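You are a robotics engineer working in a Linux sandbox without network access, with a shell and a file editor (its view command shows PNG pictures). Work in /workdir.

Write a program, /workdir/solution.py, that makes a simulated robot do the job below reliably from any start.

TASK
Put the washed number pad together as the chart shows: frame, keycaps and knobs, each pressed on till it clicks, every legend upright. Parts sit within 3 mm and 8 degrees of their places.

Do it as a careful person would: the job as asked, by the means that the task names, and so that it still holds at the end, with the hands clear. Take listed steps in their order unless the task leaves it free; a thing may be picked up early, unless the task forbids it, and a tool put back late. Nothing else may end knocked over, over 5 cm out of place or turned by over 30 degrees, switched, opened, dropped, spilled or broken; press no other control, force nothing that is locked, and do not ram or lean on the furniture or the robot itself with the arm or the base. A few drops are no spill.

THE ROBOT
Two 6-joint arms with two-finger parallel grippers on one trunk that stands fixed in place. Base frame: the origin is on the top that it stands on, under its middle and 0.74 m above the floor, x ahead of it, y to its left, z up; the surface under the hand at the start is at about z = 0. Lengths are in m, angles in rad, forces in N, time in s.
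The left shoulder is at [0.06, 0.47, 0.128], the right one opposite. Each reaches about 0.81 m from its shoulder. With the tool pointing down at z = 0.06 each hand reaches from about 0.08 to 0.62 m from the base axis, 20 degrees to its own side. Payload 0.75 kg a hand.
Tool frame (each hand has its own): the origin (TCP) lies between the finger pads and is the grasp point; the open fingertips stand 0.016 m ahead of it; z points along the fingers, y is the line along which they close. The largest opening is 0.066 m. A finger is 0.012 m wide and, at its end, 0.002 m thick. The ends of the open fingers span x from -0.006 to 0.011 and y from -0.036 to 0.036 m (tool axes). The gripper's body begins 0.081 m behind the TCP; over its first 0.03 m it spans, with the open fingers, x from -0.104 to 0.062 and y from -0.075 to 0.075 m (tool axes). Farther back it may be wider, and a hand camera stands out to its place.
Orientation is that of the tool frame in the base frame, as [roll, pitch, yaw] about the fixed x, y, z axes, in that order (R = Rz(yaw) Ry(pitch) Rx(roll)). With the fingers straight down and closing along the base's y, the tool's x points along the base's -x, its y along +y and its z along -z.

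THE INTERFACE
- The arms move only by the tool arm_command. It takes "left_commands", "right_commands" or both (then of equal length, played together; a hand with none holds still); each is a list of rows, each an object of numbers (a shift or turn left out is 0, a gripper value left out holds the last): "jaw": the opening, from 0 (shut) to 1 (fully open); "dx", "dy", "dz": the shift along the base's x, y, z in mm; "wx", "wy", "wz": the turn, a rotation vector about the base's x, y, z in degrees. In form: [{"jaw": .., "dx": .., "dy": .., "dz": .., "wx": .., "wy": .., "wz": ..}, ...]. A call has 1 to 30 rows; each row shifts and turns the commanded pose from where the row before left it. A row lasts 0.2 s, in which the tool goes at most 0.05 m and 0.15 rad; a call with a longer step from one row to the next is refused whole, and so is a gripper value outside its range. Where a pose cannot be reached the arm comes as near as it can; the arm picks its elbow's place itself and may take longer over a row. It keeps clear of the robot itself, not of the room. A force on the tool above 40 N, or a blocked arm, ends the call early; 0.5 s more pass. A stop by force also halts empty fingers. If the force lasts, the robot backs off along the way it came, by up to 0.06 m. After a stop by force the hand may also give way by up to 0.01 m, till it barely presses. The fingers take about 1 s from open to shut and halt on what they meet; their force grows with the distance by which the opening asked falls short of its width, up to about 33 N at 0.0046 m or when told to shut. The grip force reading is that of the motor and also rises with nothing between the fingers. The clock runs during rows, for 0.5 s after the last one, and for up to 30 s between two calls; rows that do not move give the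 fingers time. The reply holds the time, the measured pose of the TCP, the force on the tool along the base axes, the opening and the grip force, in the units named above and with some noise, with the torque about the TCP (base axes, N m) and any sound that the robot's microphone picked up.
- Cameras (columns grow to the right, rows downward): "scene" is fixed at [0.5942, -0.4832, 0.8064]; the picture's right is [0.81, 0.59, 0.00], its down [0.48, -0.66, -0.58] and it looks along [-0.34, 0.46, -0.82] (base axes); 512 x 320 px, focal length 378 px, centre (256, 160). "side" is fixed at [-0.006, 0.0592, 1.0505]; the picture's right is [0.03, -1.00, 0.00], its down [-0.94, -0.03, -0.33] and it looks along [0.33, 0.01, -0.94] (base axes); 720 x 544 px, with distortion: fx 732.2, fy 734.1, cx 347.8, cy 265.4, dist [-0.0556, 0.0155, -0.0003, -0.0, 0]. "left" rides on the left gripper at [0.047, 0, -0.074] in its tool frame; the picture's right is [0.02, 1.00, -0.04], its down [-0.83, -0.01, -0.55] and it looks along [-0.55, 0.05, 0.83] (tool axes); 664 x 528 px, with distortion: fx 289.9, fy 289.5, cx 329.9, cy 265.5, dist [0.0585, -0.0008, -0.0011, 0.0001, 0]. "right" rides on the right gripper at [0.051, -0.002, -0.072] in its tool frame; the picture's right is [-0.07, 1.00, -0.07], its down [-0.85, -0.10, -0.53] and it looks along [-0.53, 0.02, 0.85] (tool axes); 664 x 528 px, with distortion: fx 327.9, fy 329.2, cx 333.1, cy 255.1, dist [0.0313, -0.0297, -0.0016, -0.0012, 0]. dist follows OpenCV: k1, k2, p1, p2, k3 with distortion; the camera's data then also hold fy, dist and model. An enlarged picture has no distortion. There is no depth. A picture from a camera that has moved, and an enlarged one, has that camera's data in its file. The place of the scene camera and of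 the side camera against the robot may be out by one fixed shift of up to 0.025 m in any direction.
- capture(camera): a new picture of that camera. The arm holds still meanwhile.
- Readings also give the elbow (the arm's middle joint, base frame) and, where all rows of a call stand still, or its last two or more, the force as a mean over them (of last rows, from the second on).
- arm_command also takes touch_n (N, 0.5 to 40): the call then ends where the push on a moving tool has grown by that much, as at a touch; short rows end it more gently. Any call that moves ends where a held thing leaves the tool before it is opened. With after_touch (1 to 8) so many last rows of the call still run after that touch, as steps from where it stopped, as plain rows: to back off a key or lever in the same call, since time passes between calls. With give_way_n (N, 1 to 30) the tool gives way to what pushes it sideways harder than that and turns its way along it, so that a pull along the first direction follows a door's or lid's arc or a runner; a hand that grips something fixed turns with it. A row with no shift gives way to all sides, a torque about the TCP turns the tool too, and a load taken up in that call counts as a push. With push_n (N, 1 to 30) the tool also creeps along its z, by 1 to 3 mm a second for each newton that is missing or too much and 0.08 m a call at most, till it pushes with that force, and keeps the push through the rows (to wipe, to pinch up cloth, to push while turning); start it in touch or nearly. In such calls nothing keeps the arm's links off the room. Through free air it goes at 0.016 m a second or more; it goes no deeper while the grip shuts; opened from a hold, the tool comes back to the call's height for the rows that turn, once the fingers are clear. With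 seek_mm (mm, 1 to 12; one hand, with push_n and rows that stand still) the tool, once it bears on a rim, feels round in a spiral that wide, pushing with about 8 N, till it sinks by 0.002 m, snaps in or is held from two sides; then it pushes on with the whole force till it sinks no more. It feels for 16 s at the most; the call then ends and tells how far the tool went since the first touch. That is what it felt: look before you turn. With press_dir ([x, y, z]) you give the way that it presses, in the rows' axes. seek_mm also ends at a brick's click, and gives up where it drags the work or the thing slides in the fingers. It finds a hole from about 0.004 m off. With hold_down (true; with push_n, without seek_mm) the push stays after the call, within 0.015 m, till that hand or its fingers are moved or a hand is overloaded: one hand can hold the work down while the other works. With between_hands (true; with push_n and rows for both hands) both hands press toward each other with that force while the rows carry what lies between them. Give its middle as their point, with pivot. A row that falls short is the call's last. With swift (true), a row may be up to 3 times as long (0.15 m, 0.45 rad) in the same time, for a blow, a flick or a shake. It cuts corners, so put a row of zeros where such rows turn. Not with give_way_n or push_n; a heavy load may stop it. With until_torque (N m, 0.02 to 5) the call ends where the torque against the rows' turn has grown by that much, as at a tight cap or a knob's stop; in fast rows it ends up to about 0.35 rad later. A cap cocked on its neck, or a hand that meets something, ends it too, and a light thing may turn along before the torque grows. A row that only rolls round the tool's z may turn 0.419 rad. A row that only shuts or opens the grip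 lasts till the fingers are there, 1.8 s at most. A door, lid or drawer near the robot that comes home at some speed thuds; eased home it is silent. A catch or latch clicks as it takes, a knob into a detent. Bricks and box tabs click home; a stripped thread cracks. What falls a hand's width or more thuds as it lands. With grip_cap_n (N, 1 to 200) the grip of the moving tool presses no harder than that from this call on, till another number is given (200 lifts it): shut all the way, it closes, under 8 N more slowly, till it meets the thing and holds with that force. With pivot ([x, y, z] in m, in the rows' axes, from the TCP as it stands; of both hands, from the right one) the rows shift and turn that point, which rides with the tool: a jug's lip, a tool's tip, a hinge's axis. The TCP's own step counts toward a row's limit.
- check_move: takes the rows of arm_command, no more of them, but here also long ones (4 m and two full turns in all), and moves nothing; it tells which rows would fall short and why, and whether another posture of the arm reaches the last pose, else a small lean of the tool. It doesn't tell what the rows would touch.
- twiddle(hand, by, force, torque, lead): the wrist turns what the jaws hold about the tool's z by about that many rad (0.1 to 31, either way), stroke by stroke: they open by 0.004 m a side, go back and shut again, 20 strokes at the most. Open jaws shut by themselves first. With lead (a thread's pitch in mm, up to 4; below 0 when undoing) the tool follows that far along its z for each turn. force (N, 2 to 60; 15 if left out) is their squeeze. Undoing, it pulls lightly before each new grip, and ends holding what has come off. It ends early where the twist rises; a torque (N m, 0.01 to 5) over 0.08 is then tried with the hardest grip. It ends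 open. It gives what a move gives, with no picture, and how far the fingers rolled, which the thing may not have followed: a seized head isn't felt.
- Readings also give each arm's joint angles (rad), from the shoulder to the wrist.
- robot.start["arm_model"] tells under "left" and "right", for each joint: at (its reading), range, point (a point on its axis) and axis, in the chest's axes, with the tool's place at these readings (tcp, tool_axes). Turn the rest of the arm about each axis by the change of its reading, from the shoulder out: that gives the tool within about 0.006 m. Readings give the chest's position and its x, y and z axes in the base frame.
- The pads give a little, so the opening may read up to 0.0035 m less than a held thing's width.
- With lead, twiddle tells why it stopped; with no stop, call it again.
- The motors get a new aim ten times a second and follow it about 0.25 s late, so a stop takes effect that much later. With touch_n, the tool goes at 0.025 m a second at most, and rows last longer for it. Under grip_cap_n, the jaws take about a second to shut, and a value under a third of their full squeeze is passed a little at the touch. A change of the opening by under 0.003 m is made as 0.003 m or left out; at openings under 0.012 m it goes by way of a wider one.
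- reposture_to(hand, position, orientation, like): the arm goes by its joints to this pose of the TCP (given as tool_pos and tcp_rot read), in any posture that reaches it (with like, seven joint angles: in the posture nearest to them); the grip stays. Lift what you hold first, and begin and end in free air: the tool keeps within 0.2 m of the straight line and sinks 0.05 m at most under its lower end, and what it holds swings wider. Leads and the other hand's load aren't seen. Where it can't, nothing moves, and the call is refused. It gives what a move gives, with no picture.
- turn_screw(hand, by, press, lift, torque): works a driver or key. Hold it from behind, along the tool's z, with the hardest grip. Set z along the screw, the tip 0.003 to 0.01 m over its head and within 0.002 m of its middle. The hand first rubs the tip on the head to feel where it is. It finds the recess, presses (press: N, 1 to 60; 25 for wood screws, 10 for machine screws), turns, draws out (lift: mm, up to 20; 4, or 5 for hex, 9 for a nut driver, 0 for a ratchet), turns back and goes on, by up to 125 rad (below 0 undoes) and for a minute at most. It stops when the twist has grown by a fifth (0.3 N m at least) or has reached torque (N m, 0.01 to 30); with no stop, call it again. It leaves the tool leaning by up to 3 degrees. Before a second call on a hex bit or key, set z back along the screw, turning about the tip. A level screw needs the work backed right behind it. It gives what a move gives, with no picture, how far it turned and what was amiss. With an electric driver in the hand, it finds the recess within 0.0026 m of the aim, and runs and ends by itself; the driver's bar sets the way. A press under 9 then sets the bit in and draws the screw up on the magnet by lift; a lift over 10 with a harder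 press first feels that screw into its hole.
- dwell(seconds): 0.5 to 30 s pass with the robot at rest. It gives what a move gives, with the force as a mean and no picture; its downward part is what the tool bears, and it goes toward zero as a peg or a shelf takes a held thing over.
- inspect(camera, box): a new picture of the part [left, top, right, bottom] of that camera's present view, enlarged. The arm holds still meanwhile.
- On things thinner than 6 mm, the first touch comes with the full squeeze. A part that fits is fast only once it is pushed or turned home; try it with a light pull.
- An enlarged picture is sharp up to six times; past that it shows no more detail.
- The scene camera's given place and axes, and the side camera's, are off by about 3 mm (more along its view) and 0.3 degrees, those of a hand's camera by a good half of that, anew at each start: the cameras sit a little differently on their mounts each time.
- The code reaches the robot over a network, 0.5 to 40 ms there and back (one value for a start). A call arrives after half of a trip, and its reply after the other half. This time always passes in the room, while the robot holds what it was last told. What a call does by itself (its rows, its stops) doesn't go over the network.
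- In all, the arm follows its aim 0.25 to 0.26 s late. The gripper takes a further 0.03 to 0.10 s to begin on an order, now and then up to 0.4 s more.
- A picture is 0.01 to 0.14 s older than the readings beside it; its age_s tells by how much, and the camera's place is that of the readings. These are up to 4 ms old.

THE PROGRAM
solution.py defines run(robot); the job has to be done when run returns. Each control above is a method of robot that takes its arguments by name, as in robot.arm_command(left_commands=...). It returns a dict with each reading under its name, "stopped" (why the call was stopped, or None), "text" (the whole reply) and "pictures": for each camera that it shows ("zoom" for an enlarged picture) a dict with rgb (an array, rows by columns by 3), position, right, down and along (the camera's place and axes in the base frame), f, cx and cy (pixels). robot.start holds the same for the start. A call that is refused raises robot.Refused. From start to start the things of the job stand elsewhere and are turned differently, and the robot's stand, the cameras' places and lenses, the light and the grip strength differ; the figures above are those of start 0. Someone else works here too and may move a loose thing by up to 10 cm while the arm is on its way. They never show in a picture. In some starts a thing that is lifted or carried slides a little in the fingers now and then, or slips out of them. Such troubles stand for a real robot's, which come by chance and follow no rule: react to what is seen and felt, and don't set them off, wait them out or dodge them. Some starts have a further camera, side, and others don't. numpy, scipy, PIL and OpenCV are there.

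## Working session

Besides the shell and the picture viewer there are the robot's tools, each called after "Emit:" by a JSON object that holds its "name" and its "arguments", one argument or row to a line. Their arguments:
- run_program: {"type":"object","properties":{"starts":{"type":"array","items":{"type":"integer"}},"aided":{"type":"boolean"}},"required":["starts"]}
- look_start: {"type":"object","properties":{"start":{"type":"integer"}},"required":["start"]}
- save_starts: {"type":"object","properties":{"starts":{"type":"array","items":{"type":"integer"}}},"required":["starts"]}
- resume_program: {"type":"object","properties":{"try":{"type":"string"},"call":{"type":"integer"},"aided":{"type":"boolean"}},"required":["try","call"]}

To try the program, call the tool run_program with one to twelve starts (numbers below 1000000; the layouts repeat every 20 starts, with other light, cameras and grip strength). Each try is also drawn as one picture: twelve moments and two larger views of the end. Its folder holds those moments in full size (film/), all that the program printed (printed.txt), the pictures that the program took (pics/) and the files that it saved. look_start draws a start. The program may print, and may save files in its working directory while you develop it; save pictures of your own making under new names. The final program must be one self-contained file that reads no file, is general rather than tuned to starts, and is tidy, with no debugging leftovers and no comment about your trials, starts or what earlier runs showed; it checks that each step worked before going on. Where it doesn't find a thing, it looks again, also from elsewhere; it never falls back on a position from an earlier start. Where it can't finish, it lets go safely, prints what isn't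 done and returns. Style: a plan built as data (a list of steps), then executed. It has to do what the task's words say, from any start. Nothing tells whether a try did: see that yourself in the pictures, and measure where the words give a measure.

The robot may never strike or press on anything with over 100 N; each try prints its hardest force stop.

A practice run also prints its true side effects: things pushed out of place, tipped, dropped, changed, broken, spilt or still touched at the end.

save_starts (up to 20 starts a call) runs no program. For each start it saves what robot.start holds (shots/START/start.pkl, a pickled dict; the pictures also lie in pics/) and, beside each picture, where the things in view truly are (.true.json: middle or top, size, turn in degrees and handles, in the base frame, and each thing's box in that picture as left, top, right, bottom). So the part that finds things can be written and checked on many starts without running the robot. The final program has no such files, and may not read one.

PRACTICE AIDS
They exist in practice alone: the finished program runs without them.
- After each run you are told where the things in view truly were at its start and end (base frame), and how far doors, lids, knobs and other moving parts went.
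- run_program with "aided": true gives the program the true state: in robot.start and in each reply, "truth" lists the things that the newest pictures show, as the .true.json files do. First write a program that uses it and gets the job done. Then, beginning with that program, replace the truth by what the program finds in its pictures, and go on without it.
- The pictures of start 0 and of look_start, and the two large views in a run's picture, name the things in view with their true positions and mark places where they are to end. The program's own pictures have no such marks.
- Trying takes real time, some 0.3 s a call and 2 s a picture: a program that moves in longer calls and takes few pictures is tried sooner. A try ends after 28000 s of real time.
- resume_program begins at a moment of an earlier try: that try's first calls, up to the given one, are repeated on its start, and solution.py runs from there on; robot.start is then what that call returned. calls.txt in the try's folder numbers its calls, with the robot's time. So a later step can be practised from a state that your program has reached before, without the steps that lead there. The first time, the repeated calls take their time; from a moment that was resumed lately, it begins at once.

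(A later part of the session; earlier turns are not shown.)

```bash
cd /workdir && cat src/d_arm.py src/e_room.py
```

```text
# ---------------------------------------------------------------- an arm

class Trouble(Exception):
    """A step didn't go as it should."""


class Arm:
    """An arm with its gripper and camera. Its poses are true ones: `offsets` corrects the joints' readings.

    Friction and weight let each joint trail its aim, the more the farther the arm reaches; the aims make up for that.
    """

    SAG = np.array([[0, 0.28, -0.42, 0, -0.2, 0], [0, -3.46, 0, 0, 0.4, 0]]) * DEG
    SLACK = np.array([[0.3, 0.7, 1.2, 0.3, 0.6, 0.35], [0, 3.1, -0.75, 0, -0.3, 0]]) * DEG
    MOST_DRIFT = np.array([0.35, 0.6, 0.9, 1, 0.8, 0.8]) * DEG
    STIFFNESS = 260.0

    def __init__(self, robot, name):
        self.robot, self.name, self.reading = robot, name, robot.start
        model, joints = robot.start["arm_model"][name], [0, 1, 3, 4, 5, 6]
        shoulder, elbow, wrist = np.array(model["point"])[[1, 3, 5]]
        self.shoulder = shoulder + robot.start["chest position"]
        self.links = norm(np.diff([shoulder, elbow, wrist, model["tcp"]], axis=0))
        bend = np.arccos(unit(elbow - shoulder)[2]) - model["at"][1]
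        self.limits = np.array(model["range"])[joints] + np.array([[0, bend, -bend, 0, 0, 0]]).T
        self.optics = robot.start["pictures"][name]
        axes = Rotation.from_matrix(np.transpose([self.optics[axis] for axis in ("right", "down", "along")]))
        self.lens = inv(self.read_pose()) @ pose(axes.as_matrix(), self.optics["position"])
        self.offsets, self.table_tint = np.zeros(6), np.zeros(2)
        self.aim, self.pinned, self.drift, self.snaps = self.read_pose(), False, np.zeros(6), 0
        self.other = None

    def ask(self, control, **arguments):
        try:
            reply = getattr(self.robot, control)(**arguments)
        except self.robot.Refused as refusal:
            raise Trouble(f"{control} was refused: {refusal}") from refusal
        self.snaps += any("snap" in line or "click" in line for line in reply["text"].split("\n") if "heard" in line)
        return reply

    def pin_aim(self):
        """Makes the robot's own aim equal to ours, at the start and after a stop: rows only tell it differences."""
        self.reading = self.ask(
            "reposture_to", hand=self.name, position=self.aim[:3, 3].tolist(), like=self.read("joint angles").tolist(),
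            orientation=Rotation.from_matrix(self.aim[:3, :3]).as_euler("xyz").tolist())
        self.pinned, self.drift = True, np.zeros(6)

    def read(self, what):
        return np.array(self.reading[f"{self.name}_{what}"])

    def read_pose(self):
        return pose(Rotation.from_euler("xyz", self.read("tcp_rot")).as_matrix(), self.read("tool_pos"))

    def joints(self):
        return self.ik(self.read_pose()) + self.offsets

    def tool(self):
        return self.fk(self.joints())

    def gap(self):
        return float(self.read("finger_gap"))

    def elbow_and_wrist(self, q):
        pitches = np.array([q[1], q[1] + q[2]])
        links = np.c_[np.sin(pitches), [0, 0], np.cos(pitches)] * self.links[:2, None]
        return self.shoulder + np.cumsum(links, 0) @ rz(q[0]).T

    def fk(self, q):
        R = rz(q[0]) @ rot([0, q[1] + q[2], 0]) @ rz(q[3]) @ rot([0, q[4], 0]) @ rz(q[5])
        return pose(R, self.elbow_and_wrist(q)[1] + self.links[2] * R[:, 2])

    def ik(self, T):
        upper, fore, hand = self.links
        wrist = T[:3, 3] - hand * T[:3, 2] - self.shoulder
        heading = np.arctan2(wrist[1], wrist[0])
        elbow = np.arccos(np.clip((wrist @ wrist - upper ** 2 - fore ** 2) / (2 * upper * fore), -1, 1))
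        lift = np.arctan2(norm(wrist[:2]), wrist[2]) - np.arctan2(fore * np.sin(elbow), upper + fore * np.cos(elbow))
        M = (rz(heading) @ rot([0, lift + elbow, 0])).T @ T[:3, :3]
        return np.array([heading, lift, elbow, np.arctan2(M[1, 2], M[0, 2]), np.arccos(np.clip(M[2, 2], -1, 1)),
                         np.arctan2(M[2, 1], -M[2, 0])])

    def reaches(self, q, reserve=1.0):
        inside = np.all(q > self.limits[:, 0] + 0.15 * reserve) and np.all(q < self.limits[:, 1] - 0.15 * reserve)
        return inside and q[2] > 0.36 * reserve and q[4] > 0.3 * reserve

    def rows(self, aims, split=True):
        """The rows that lead through these aims, and the aim that they end at."""
        rows, at = [], self.aim
        for aim in aims:
            step = np.r_[(aim - at)[:3, 3] / MM, rotvec(aim[:3, :3] @ at[:3, :3].T) / DEG]
            count = split * int(max(norm(step[:3]) / 48, norm(step[3:]) / 8.4)) + 1
            step = np.round(step / count, 1)
            rows += [dict(zip(("dx", "dy", "dz", "wx", "wy", "wz"), step.tolist())) for _ in range(count)]
            at = pose(rot(step[3:] * DEG * count) @ at[:3, :3], at[:3, 3] + step[:3] * MM * count)
        return rows, at

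    def accepts(self, path):
        """Asks the robot whether it can go through these joint angles."""
        picks = np.unique(np.round(np.linspace(0, len(path) - 1, 28)).astype(int))
        rows, _ = self.rows([self.fk(path[i] - self.offsets) for i in picks], split=False)
        return "short" not in self.ask("check_move", **{self.name + "_commands": rows})["text"]

    def send(self, aims, gap=None, **options):
        rows, aim = self.rows(aims)
        if gap is not None:
            rows[0]["jaw"] = float(np.clip(gap / WIDE, 0, 1))
        for first in range(0, len(rows), 30):
            self.reading = self.ask("arm_command", **{self.name + "_commands": rows[first:first + 30]}, **options)
            if self.reading["stopped"] or "out of reach" in self.reading["text"]:
                for arm in (self, self.other):
                    arm.reading = self.reading
                    arm.aim, arm.pinned = arm.read_pose(), False
                raise Trouble(f"the {self.name} arm stopped: {self.reading['stopped'] or 'out of reach'}")
        self.aim = aim

    def lag(self):
        return self.ik(self.aim) + self.offsets - self.joints()

    def slack(self, q):
        """The least and the most by which each joint trails its aim at rest."""
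        reach = np.array([1, norm((self.elbow_and_wrist(q)[1] - self.shoulder)[:2])])
        return reach @ self.SAG + self.drift + np.outer([-0.5, 0.5], reach @ self.SLACK)

    def drive(self, aims, gap=None):
        """Sends aims through free air, and learns from the joints that moved where their slack ends."""
        before, last = self.joints(), [self.ik(aim) for aim in [self.aim] + aims][-5:]
        self.send(aims, gap)
        moved, lag, (low, high) = self.joints() - before, self.lag(), self.slack(self.joints())
        rose = np.where(len(aims) > 4, 2 * lag > low + high, moved > 0)
        sure = (abs(moved) > 0.08 * DEG) & ((last[-1] > last[0]) == rose)
        self.drift += lag - np.where(sure, np.where(rose, high, low), np.clip(lag, low, high))
        self.drift = np.clip(self.drift, -self.MOST_DRIFT, self.MOST_DRIFT)

    def aims_for(self, path):
        """The aims that lead through these joint angles, first taking up the slack of each joint that has to move."""
        at, lead, aims = self.joints(), self.lag(), []
        for q in path:
            moves, (low, high) = abs(q - at) > 0.05 * DEG, self.slack(q)
            lead = np.where(moves, np.where(q > at, high, low), np.clip(lead, low, high))
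            aims += [] if aims else [at + lead]
            at = np.where(moves, q, at)
            aims.append(at + lead)
        return [self.fk(q - self.offsets) for q in aims]

    def follow(self, path, gap=None):
        self.drive(self.aims_for(path), gap)

    def straight(self, T):
        start = self.tool()
        way, turn = (T - start)[:3, 3], rotvec(T[:3, :3] @ start[:3, :3].T)
        count = int(max(norm(way) / (12 * MM), norm(turn) / (5 * DEG))) + 3
        shares = np.sin(np.arange(1, count + 1) / count * np.pi / 2)
        return [self.ik(pose(rot(turn * u) @ start[:3, :3], start[:3, 3] + way * u)) for u in shares]

    def line(self, T, gap=None):
        self.follow(self.straight(T), gap)

    def withdraw(self, T, gap=None):
        """Goes from T straight up and then back into free air."""
        self.line(above(T))
        self.line(hover(T), gap)
        if not self.pinned:
            self.line(shift(z=0.02) @ hover(T))
            self.pin_aim()

    def jacobian(self, q, point):
        return np.array([act(self.fk(q + d), point) - act(self.fk(q), point) for d in np.eye(6) * 1e-5]).T / 1e-5

    def nudge(self, way, point=TIP, height_weight=0.3):
        """Shifts a point of the tool by a few millimetres. It doesn't turn the aim, as small turns come out roughly."""
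        q, lag = self.joints(), self.lag()
        axes, (low, high) = rz(q[0]), self.slack(q)
        per_metre = np.array([self.ik(shift(*axis * 1e-4) @ self.aim) - self.ik(self.aim) for axis in axes.T]) / 1e-4
        J = self.jacobian(q, point)
        grid = np.stack(np.meshgrid(*[np.linspace(-1, 1, n) for n in (33, 21, 33)]), -1).reshape(-1, 3)
        best = np.linalg.lstsq(per_metre.T[:3], ((low + high) / 2 - lag)[:3], rcond=None)[0] + way @ axes
        for span in ([8, 6, 20], [1, 0.6, 2]):
            steps = best + grid * span * MM
            lags, cost = lag + steps @ per_metre, 1e-4 * norm(steps) ** 2
            for doubt in np.outer([-0.04, 0.04], high - low):
                moves = lags - np.clip(lags, low - doubt, high + doubt)
                cost += norm((moves @ J.T - way) * [1, 1, height_weight]) ** 2
            best = steps[cost.argmin()]
        self.drive([shift(*axes @ best * u) @ self.aim for u in (0.5, 0.8, 0.95, 1)])

    def miss(self, T, point=TIP):
        """The way from where that point of the tool is to where it would be at T."""
        return act(T, point) - act(self.tool(), point)

    def settle(self, T, sideways=0.5 * MM, height=1 * MM, point=TIP, tries=8):
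        for _ in range(tries):
            way = self.miss(T, point)
            if norm(way[:2]) < sideways and abs(way[2]) < height:
                return
            self.nudge(way, point, sideways / height)
            sideways, height = sideways * 1.1, height * 1.1
        self.pinned &= np.all(abs(self.drift) < self.MOST_DRIFT)

    def bear(self, T, force):
        """Pushes straight down with that force, at T or lower."""
        q, start = self.ik(shift(z=min(0, -self.miss(T)[2])) @ T), self.ik(self.aim)
        sinks = np.clip((self.ik(shift(z=-MM) @ self.fk(q)) - q) / (0.02 * DEG), -1, 1)
        low, high = self.slack(q)
        goal = q - self.offsets + low + (high - low) * (1 + sinks) / 2 - self.jacobian(q, TIP)[2] * force / self.STIFFNESS
        self.send([self.fk(start + (goal - start) * u) for u in (0.35, 0.7, 1, 1)])

    def press(self, T, most, leeway=np.inf):
        """Goes down to T and pushes ever harder, up to that force or till something snaps; then eases off.

        It gives up where a fair push leaves it more than `leeway` over T.
        """
        snaps = self.snaps
        try:
            self.send(self.aims_for(self.straight(T)))
            for force in np.arange(most % 5, most + 1, 5):
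                if self.snaps > snaps or (force > 12 and self.miss(T)[2] < -leeway):
                    break
                self.bear(T, force)
            q = self.joints()
            self.send([self.fk(q - self.offsets + self.slack(q).mean(0))])
        except Trouble:
            pass

    def open_to(self, gap, **options):
        self.send([self.aim] * 3, gap, **options)

    def picture(self, corner, share, gap):
        """An enlarged part of the camera's view, given in shares of the whole, with fingers at that gap masked."""
        size = np.array(self.optics["rgb"].shape[1::-1])
        box = [int(v) for v in (*(size * corner), *(size * np.add(corner, share)))]
        view = View(self.ask("inspect", camera=self.name, box=box)["pictures"]["zoom"], self.tool() @ self.lens)
        view.arm, view.joints = self, self.joints() - self.offsets
        for hull in () if gap is None else finger_hulls(gap):
            view.hide(act(self.tool(), hull))
        return view

    def look(self, points, squeeze=0.0):
        """A picture enlarged round these points. `squeeze` is how far the pads give; None leaves the fingers in."""
        size = np.array(self.optics["rgb"].shape[1::-1])
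        X = act(inv(self.tool() @ self.lens), points)
        px = X[:, :2] / np.maximum(X[:, 2:], 0.01) * self.optics["f"] + [self.optics["cx"], self.optics["cy"]]
        px = np.clip(px / size, 0, [1, 0.6])
        share = np.clip(np.ptp(px, axis=0).max(), 1 / 6, 1)
        corner = np.clip((px.max(0) + px.min(0) - share) / 2, 0, 1 - share)
        return self.picture(corner, share, None if squeeze is None else self.gap() + squeeze)

    def look_round(self):
        """Three pictures side by side, of all that shows in front of the fingers."""
        return [self.picture((left, 0), 0.37, self.gap()) for left in (0, 0.315, 0.63)]

    def find_fingertips(self):
        """Corrects the camera's place on the hand by where it sees the open fingertips."""
        tool, shape = self.tool(), fingertips(self.gap())
        tips = [act(tool, [4 * MM, side * self.gap() / 2, 16 * MM]) for side in (-1, 1)]
        views = [self.look([tip + 4 * MM * UP], None) for tip in tips]
        rays = [unit(view.rays(view.project(tip) + hunt(view, shape, [tool], 5 * MM, 0.15 * MM)[0][1]))
                for view, tip in zip(views, tips)]
        across = [np.eye(3) - np.outer(ray, ray) for ray in rays]
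        way = np.linalg.solve(sum(across), sum(A @ (views[0].pose[:3, 3] - tip) for A, tip in zip(across, tips)))
        seen, share = fit(views, shape, shift(*way) @ tool, np.array([0.01] * 3 + [0.002] * 3), (10, 5, 3, 2))
        way = act(inv(tool) @ seen, TIP) - TIP
        if share < 0.5 or norm(way) > 10 * MM:
            return False
        self.lens = shift(*-way) @ self.lens
        return True


# ---------------------------------------------------------------- keeping clear

class Room:
    """What stands in the arms' way: the chart, the walls, the camera pole, the arms' own bases, and the pad."""

    POLE = np.array([0.02, 0.0])
    CHART_SLOPE = 60 * DEG
    WAYS = ring(1, n=72)[np.r_[0:4, 50:72]]

    def __init__(self):
        self.table = 0.0
        self.chart, self.chart_width = None, 0.0
        self.bounds = np.ones(len(self.WAYS))
        self.pad = None

    def from_chart(self, points):
        if self.chart is None:
            return np.ones(points.shape[:-1])
        x, y, z = np.moveaxis(act(inv(self.chart), points), -1, 0)
        sides = np.array([z * np.cos(self.CHART_SLOPE) - x * np.sin(self.CHART_SLOPE),
                          abs(y) - self.chart_width / 2, z - 0.63 * self.chart_width])
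        return sides.max(0)

    def from_walls(self, points):
        """Walls may stand beyond the table, ahead and to the right; a sill may jut out over its far edge."""
        return (self.bounds - 0.05 * self.WAYS[:, 0] - points @ self.WAYS.T).min(-1)

    def from_robot(self, arm, points):
        def from_post(middle, radius, height):
            return np.maximum(norm(points[..., :2] - middle) - radius, points[..., 2] - height)

        leaning = self.POLE - np.maximum(points[..., 2:] - 0.1, 0) * [0.2, 0]
        return np.min([from_post(self.POLE, 0.045, 0.11), from_post(leaning, 0.03, 1),
                       from_post(arm.shoulder[:2], 0.075, 0.17)], 0)

    def from_pad(self, points):
        if self.pad is None:
            return np.ones(points.shape[:-1])
        return (abs(act(inv(self.pad), points) - [0, 0.012, -0.03]) - [0.05, 0.07, 0.05]).max(-1)

    def clearances(self, arm, q, load=()):
        """How far hand, forearm and load (points in the tool frame) are from furniture, the robot and the pad."""
        points = act(arm.fk(q), np.vstack([HAND, *load]))
        forearm = np.linspace(*arm.elbow_and_wrist(q), 6)
        furniture = min(self.from_chart(points).min(), self.from_chart(forearm).min() - 0.04, self.from_walls(points).min())
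        return np.array([furniture, self.from_robot(arm, points).min(), self.from_pad(points).min()])

    def routes(self, arm, start, goal, load=()):
        """Yields free paths between two postures: round the shoulder, with ever larger detours."""
        def polar(q):
            x, y, z = act(arm.fk(q), TIP) - arm.shoulder
            return np.array([q[0] + wrap(np.arctan2(y, x) - q[0]), np.hypot(x, y), z])

        def along(u, detour):
            heading, radius, z = a + (b - a) * u + np.r_[0, detour] * np.sin(np.pi * min(2 * u, 2 - 2 * u, 0.5))
            R = arm.fk(start + (goal - start) * u)[:3, :3]
            return pose(R, arm.shoulder + rz(heading) @ [radius, 0, z]) @ shift(*-TIP)

        a, b = polar(start), polar(goal)
        ends = np.minimum(self.clearances(arm, start, load), self.clearances(arm, goal, load))
        wanted = np.minimum(ends - 2 * MM, [0.03, 0.025, 0.008])
        detours = [(out, up) for out in (0, -0.03, -0.07, -0.12, -0.2, 0.04, 0.1) for up in (0, 0.02, 0.05, 0.1, 0.2)]
        for detour in sorted(detours, key=lambda d: abs(d[0]) + 2 * d[1]):
            shares = np.linspace(0, 1, 33)
            poses = [along(u, detour) for u in shares]
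            postures = [arm.ik(T) for T in poses[1:-1]]
            if all(arm.reaches(q, 0.5) and np.all(self.clearances(arm, q, load) > wanted) for q in postures):
                rows = np.cumsum([0] + [max(norm((B - A)[:3, 3]) / 0.036, norm(rotvec(B[:3, :3] @ A[:3, :3].T)) / 0.13)
                                        for A, B in zip(poses, poses[1:])])
                count = int(rows[-1]) + 1
                stops = np.r_[np.arange(1, count), count - np.array([0.4, 0.1, 0])] * rows[-1] / count
                yield [arm.ik(along(u, detour)) for u in np.interp(stops, rows, shares)]

    def route(self, arm, T, load=(), then=()):
        """The first free path to T that the robot itself accepts, also with the poses that are to follow."""
        for _, path in zip(range(4), self.routes(arm, arm.joints(), arm.ik(T), load)):
            if arm.accepts(path + [arm.ik(after) for after in then]):
                return path
        return None
```

```bash
cd /workdir && cat src/f_survey.py src/g_bench.py
```

```text
# ---------------------------------------------------------------- finding things from above

def tint(rgb):
    """How red and how blue each pixel is against its green."""
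    logs = np.log(rgb + 6)
    return logs[..., ::2] - logs[..., 1:2]


def disc(radius):
    return cv2.getStructuringElement(cv2.MORPH_ELLIPSE, (2 * int(radius) + 1,) * 2)


class Mosaic:
    """Views laid together on a level plane. `red` and `blue` are tints against the table's."""

    GRAIN = 2 * MM

    def __init__(self, views, z):
        x, y = np.meshgrid(np.arange(-0.1, 0.72, self.GRAIN), np.arange(-0.62, 0.62, self.GRAIN), indexing="ij")
        self.points = np.dstack([x, y, np.full_like(x, z)])
        layers, steepest = np.zeros((*x.shape, 3), np.float32), np.zeros(x.shape)
        for view in views:
            px = view.project(self.points)
            steep = sample(view.clear, px, cv2.BORDER_CONSTANT) / norm(view.pose[:3, 3] - self.points)
            better = steep > steepest
            rgb = view.rgb
            own = np.dstack([tint(cv2.blur(rgb, (3, 3))) - view.arm.table_tint, cv2.dilate(rgb[..., 0], disc(2))])
            layers[better] = sample(own, px)[better]
            steepest[better] = steep[better]
        self.red, self.blue, self.glow = np.moveaxis(layers, -1, 0)
        self.bare = (steepest > 0) & (self.red + self.blue < 0.17) & (self.red < 0.3)
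        self.covered = (steepest > 0) & ~self.bare

    def peak(self, score):
        at = np.unravel_index(score.argmax(), score.shape)
        return score[at], self.points[at]

    def switches(self):
        """How plainly a field of small red spots on a dark ground shows, and its middle."""
        spots = (self.red > 0.7) & (cv2.morphologyEx(self.glow, cv2.MORPH_TOPHAT, disc(3)) > 0.3 * self.glow)
        return self.peak(cv2.GaussianBlur(spots.astype(np.float32), (0, 0), 0.03 / self.GRAIN))

    def chart(self):
        """The pose of the middle of the chart's lower edge, and its width, or None."""
        row, column = np.indices(self.bare.shape, np.float32)
        before_print = np.roll(cv2.blur((self.red > 0.7).astype(np.float32), (60, 50)), -25, 0) > 0.02
        before_print = (0.6 + 0.4 * before_print) * (self.points[..., 0] > 0.25)
        best = (0.2, None)
        for slope in np.tan(np.arange(-30, 30.1, 0.5) * DEG):
            skewed = np.dstack([column, row - slope * self.points[..., 1] / self.GRAIN])
            bare, covered = (sample(mask.astype(np.float32), skewed, cv2.BORDER_CONSTANT) for mask in (self.bare, self.covered))
            edge = np.mean([np.roll(bare, n, 0) * np.roll(covered, -n, 0) for n in (1, 2, 4, 7, 10, 13)], 0)
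            score, middle = self.peak(cv2.blur(edge, (200, 1), borderType=cv2.BORDER_CONSTANT) * before_print)
            if score > best[0]:
                best = (score, slope, middle, np.roll(covered, -5, 0)[self.points[:, 0, 0] == middle[0]])
        if best[1] is None:
            return None
        _, slope, middle, behind = best
        _, labels = cv2.connectedComponents(cv2.morphologyEx((behind > 0.5).astype(np.uint8), cv2.MORPH_CLOSE, np.ones((1, 5))))
        y = self.points[0, :, 1]
        ends = y[np.isin(labels[0], labels[0, abs(y - middle[1]) < 0.18]) & (labels[0] > 0)][[0, -1]]
        ends = np.clip(ends, middle[1] + np.array([-0.26, 0.2]), middle[1] + np.array([-0.2, 0.26]))
        centre = [middle[0] - slope * ends.mean(), ends.mean(), middle[2]]
        return pose(rz(np.arctan(slope)), centre), np.ptp(ends) * np.hypot(1, slope)

    def table_bounds(self):
        """How far the bare table is seen to reach along each of Room.WAYS."""
        bare = cv2.morphologyEx(self.bare.astype(np.uint8), cv2.MORPH_OPEN, disc(6))[::3, ::3] > 0
        return (self.points[::3, ::3][bare] @ Room.WAYS.T).max(0)

    def frame(self, frame, allowed):
        """The rough pose of the blue frame, or None."""
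        blue = ((self.blue - np.maximum(self.red, 0) > 0.3) & allowed).astype(np.float32)
        found = []
        for yaw in np.arange(0, 360, 6) * DEG:
            stencil = np.zeros((121, 121), np.float32)
            for loop, value in ((frame.outer * 1.15, -0.4), (frame.outer, 1), (frame.window, -0.4)):
                cv2.fillConvexPoly(stencil, np.round((loop @ rz(yaw).T)[:, 1::-1] / self.GRAIN + 60).astype(np.int32), value)
            score, middle = self.peak(cv2.filter2D(blue, -1, stencil / (stencil > 0).sum(), borderType=cv2.BORDER_CONSTANT))
            found.append((score, pose(rz(yaw), middle)))
        score, T = max(found, key=lambda item: item[0])
        return T if score > 0.35 else None

    def blobs(self, allowed):
        """Places where a small part may lie: small things on the table, and small bright ones on anything else."""
        bright = self.glow > 1.7 * cv2.morphologyEx(self.glow, cv2.MORPH_OPEN, disc(7)) + 5
        places = []
        for mask, least in ((cv2.morphologyEx(self.covered.astype(np.uint8), cv2.MORPH_OPEN, disc(1)), 30),
                            (cv2.dilate((bright & self.covered).astype(np.uint8), disc(1)), 8)):
            _, _, stats, centres = cv2.connectedComponentsWithStats(mask * allowed)
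            for area, (column, row) in zip(stats[:, 4], centres):
                if least < area < 400:
                    place = self.points[0, 0] + np.array([row, column, 0]) * self.GRAIN
                    if all(norm(place - other) > 14 * MM for other in places):
                        places.append(place)
        return places


def identify(view, place, parts):
    """Which of these caps and knobs stands upright near that place: (how surely, part, pose), or None."""
    found, outlines = [], {}
    for part in parts:
        if isinstance(part, Cap):
            kind = tuple(part.stretch)
            if kind not in outlines:
                yaws = np.arange(0, 180 if any(kind) else 90, 6) * DEG
                outlines[kind] = locate(view, part.outline, shift(*place), yaws, 8 * MM)[0]
            likeness, T = part.read(view, outlines[kind])
            found.append((likeness, part, T))
        else:
            T, share = locate(view, part.rim, shift(*place), [0], 8 * MM)
            found.append((min(share, part.likeness(view, T)) - 0.15, part, T))
    sureness, part, T = max(found, key=lambda item: item[0])
    return (sureness, part, at_height(view, T, place[2], part.height)) if sureness > 0.6 else None


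# ---------------------------------------------------------------- the bench: where things are

class Bench:
    """Both arms, the room, and what is known of the pad and the loose parts."""

    LOOKOUTS = [(0.25, 0), (0.36, 0), (0.36, -17), (0.36, -32), (0.14, 0), (0.03, 0)]

    def __init__(self, robot):
        self.arms = left, right = Arm(robot, "left"), Arm(robot, "right")
        left.other, right.other = right, left
        self.room, self.unit, self.parts = Room(), 0.97 * MM, {}
        self.parked = set()

    def move(self, arm, T, gap=None, load=()):
        path = self.room.route(arm, T, load)
        if path is None:
            raise Trouble(f"the {arm.name} arm has no free way")
        arm.follow(path, gap)

    def park(self, arm):
        if arm not in self.parked:
            self.move(arm, hold([0.28, arm.shoulder[1] * 0.92, 0.22], 0), WIDE)
            self.parked.add(arm)

    def use(self, arm):
        self.park(arm.other)
        if arm in self.parked and not arm.pinned:
            arm.pin_aim()
        self.parked.discard(arm)

    def nearest(self, point):
        return min(self.arms, key=lambda arm: norm(arm.shoulder - point))

    def lookout(self, arm, x, lean, aside=0.24):
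        return hold([x, np.sign(arm.shoulder[1]) * aside, 0.27], 0, lean * DEG)

    def wake(self):
        for arm in self.arms:
            arm.line(self.lookout(arm, *self.LOOKOUTS[0]), WIDE)
            arm.pin_aim()
            for aside in (0.15, 0.3, 0.2):
                if arm.find_fingertips():
                    break
                arm.line(self.lookout(arm, 0.3, 0, aside))

    def overview(self, aside=0.24):
        """Pictures of the whole table, by both arms."""
        views = []
        for arm in self.arms:
            self.use(arm)
            own = []
            for x, lean in self.LOOKOUTS:
                self.move(arm, self.lookout(arm, x, lean, aside), WIDE)
                own += arm.look_round()
            arm.table_tint = np.median(np.vstack([tint(v.rgb[::8, ::8][v.clear[::8, ::8] > 0]) for v in own]), 0)
            views += own
        return views

    def peer(self, arm, point, distance, yaw=None, margin=0.02):
        """Brings the camera to that distance from a point, as nearly over it as the arm can. Tells whether it could."""
        self.use(arm)
        heading = np.arctan2(*(point - arm.shoulder)[1::-1])
        yaw = -arm.joints()[5] if yaw is None else yaw
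        options = [(tilt + 0.3 * abs(turn), way, tilt * DEG, turn * DEG) for tilt in (0, 12, 24, 36, 48, 60)
                   for way in heading + np.arange(8 if tilt else 1) * np.pi / 4 for turn in (0, 25, -25, 60, -60, 120, -120, 180)]
        for _, way, tilt, turn in sorted(options):
            R = rz(way) @ rot([0, -tilt, 0]) @ rz(heading + yaw + turn - way) @ rot([0, np.pi, 0])
            T = pose(R, point) @ shift(*-arm.lens[:3, 3]) @ shift(0.14 * distance, 0, -distance)
            q = arm.ik(T)
            if arm.reaches(q) and self.room.clearances(arm, q)[:2].min() > margin:
                path = self.room.route(arm, T)
                if path:
                    arm.follow(path)
                    return True
        return False

    def spot_pad(self, views):
        """Finds the bare pad from above, to a centimetre or two."""
        spots = {arm: Mosaic([v for v in views if v.arm is arm], 0.025).switches() for arm in self.arms}
        middle = max(spots.values(), key=lambda spot: spot[0])[1] - 0.007 * UP
        for arm in (self.nearest(middle), self.nearest(middle).other):
            if self.peer(arm, middle, 0.33, 0, 0.04):
                pad = self.bare_pad(arm.look(middle + ring(0.12)), shift(*middle), 0.06, 180)
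                if pad is not None:
                    return level(pad)
        return None

    def bare_pad(self, view, guess, radius, turn):
        """The pose of the bare pad in a view whose own pose is only roughly known, or None."""
        shape = pad_shape(self.unit)
        for factor in (1, 0.88, 1.12):
            T, _ = locate(view, shape, farther(view, guess, factor, 0), np.arange(-turn, turn + 1, 5) * DEG, radius, 0.05, 0.06)
            for _ in range(3):
                T, share = fit([view], shape, T, 4 * doubts(0.06), (12, 8, 5, 3))
            if share > 0.85:
                return T
        return None

    def calibrate(self):
        """Looks at the pad from many sides, and solves for the joints' offsets and the pad's pose and size."""
        sights, pad = [], self.room.pad
        for number, arm in enumerate(self.arms):
            guess, doubt = pad, 0.04
            for distance, yaw in ((0.26, 0), (0.2, -80), (0.17, -150), (0.15, 0), (0.17, 75), (0.2, 150)):
                if self.peer(arm, pad[:3, 3], distance, yaw * DEG, 0.04):
                    view = arm.look(act(guess, ring(0.075 + doubt, 0, (0, 0.012))))
                    seen = self.bare_pad(view, guess, doubt, 15)
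                    if seen is not None:
                        sights.append((number, view.joints, inv(view.pose) @ seen))
                        guess, doubt = seen, 0.025
        if len(sights) < 4:
            raise Trouble("the pad doesn't show clearly")

        def misses(x):
            truth = pad @ pose(rz(x[15]), x[12:15])
            found = [x[:12] / np.tile([0.004, 0.005, 0.005, 0.02, 0.02, 0.1], 2)]
            for number, joints, seen in sights:
                arm = self.arms[number]
                camera = arm.fk(joints + x[6 * number:6 * number + 6]) @ arm.lens
                off = inv(truth) @ camera @ pose(seen[:3, :3], seen[:3, 3] * (1 + x[16]))
                found += [off[:3, 3] / (0.4 * MM), rotvec(off[:3, :3]) / 0.003]
            return np.concatenate(found)

        x = least_squares(misses, np.zeros(17), loss="soft_l1", x_scale="jac").x
        self.arms[0].offsets, self.arms[1].offsets = x[:6], x[6:12]
        self.unit *= 1 + x[16]
        self.room.pad = pad @ pose(rz(x[15]), x[12:15])
        self.room.table = self.room.pad[2, 3] - PLATE_HEIGHT * self.unit

    def map_room(self, views):
        mosaic = Mosaic(views, self.room.table)
        self.room.bounds, chart = mosaic.table_bounds(), mosaic.chart()
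        if chart:
            self.room.chart, self.room.chart_width = chart

    def survey(self):
        self.wake()
        for aside in (0.24, 0.15, 0.3):
            views = self.overview(aside)
            self.map_room(views)
            self.room.pad = self.spot_pad(views)
            if self.room.pad is not None:
                break
        else:
            raise Trouble("the pad isn't to be seen")
        self.calibrate()
        for view in views:
            view.pose = view.arm.fk(view.joints + view.arm.offsets) @ view.arm.lens
        self.map_room(views)
        parts = [Frame(self.unit), *(Cap(key, self.unit) for key in KEYS), *(Knob(name, self.unit) for name in SHAFTS)]
        self.parts = {part.name: part for part in parts}
        self.take_stock(views)

    def seated(self, but=None):
        return [part for part in self.parts.values() if part.seated and part is not but]

    def loose(self):
        return [part for part in self.parts.values() if not part.seated]

    def take_stock(self, views):
        """Notes where the loose parts stand, from pictures of the whole table."""
        room, frame = self.room, self.parts["frame"]
        mosaic = Mosaic(views, room.table + 8 * MM)
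        allowed = (room.from_chart(mosaic.points) > 0) & (room.from_pad(mosaic.points) > 0)
        for part in self.loose():
            part.pose = None
        T = None if frame.seated else mosaic.frame(frame, allowed)
        if T is not None:
            frame.pose = shift(z=-8 * MM) @ T
            allowed &= frame.distance(T, mosaic.points) > 2 * MM
        allowed &= (room.from_walls(mosaic.points) > -0.02) & (mosaic.points[..., 0] > -0.04)
        for arm in self.arms:
            allowed &= room.from_robot(arm, mosaic.points) > 0
        sorts, sightings = list(self.parts.values())[1:-1], []
        for place in mosaic.blobs(allowed):
            showing = [view for view in views if view.shows(place + ring(15 * MM)).all()]
            for view in sorted(showing, key=lambda view: norm(view.pose[:3, 3] - place))[:2]:
                sighting = identify(view, place - 8 * MM * UP, sorts)
                sightings += [sighting] if sighting else []
                if sighting and sighting[0] > 0.9:
                    break
        for _, part, T in sorted(sightings, key=lambda item: -item[0]):
            alike = [self.parts[name] for name in SHAFTS] if part.name in SHAFTS else [part]
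            missing = [part for part in alike if part.pose is None]
            if missing and self.room_round(T[None, :3, 3], None) > 0:
                missing[0].pose = level(T)

    def room_round(self, points, but):
        """How far these points are from all parts but one, seen from above."""
        return min([part.distance(part.pose, points).min() for part in self.parts.values()
                    if part is not but and part.pose is not None], default=1.0)

    def search(self, part):
        for aside in (0.24, 0.15):
            self.take_stock(self.overview(aside))
            if part.pose is not None:
                return
        raise Trouble(f"{part.name} isn't to be seen")

    def note_pad(self, pad):
        self.room.pad = pad
        for part in self.seated():
            part.pose = pad @ shift(*part.place())

    def see_pad(self, arm, part=None, radius=8 * MM, turn=4):
        """Measures the pad from where the arm is; `part` may hide some of it. Tells whether it was there."""
        view = arm.look(act(self.room.pad, ring(0.085 + radius, 0.01, (0, 0.012))))
        for solid in part.solids if part else ():
            view.hide(act(part.pose, solid + unit(solid - solid.mean(0)) * 1.5 * MM))
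        pad, share = locate(view, pad_shape(self.unit, self.seated(part)), level(self.room.pad),
                            np.arange(-turn, turn + 1, 4) * DEG, radius, 0.04 * (turn < 30))
        if share > 0.6:
            self.note_pad(pad)
        return share > 0.6

    def search_pad(self, arm):
        for yaw in (0, 90, -60):
            if self.peer(arm, self.room.pad[:3, 3], 0.34, yaw * DEG) and self.see_pad(arm, None, 0.12, 180):
                return
        raise Trouble("the pad isn't to be seen")
```

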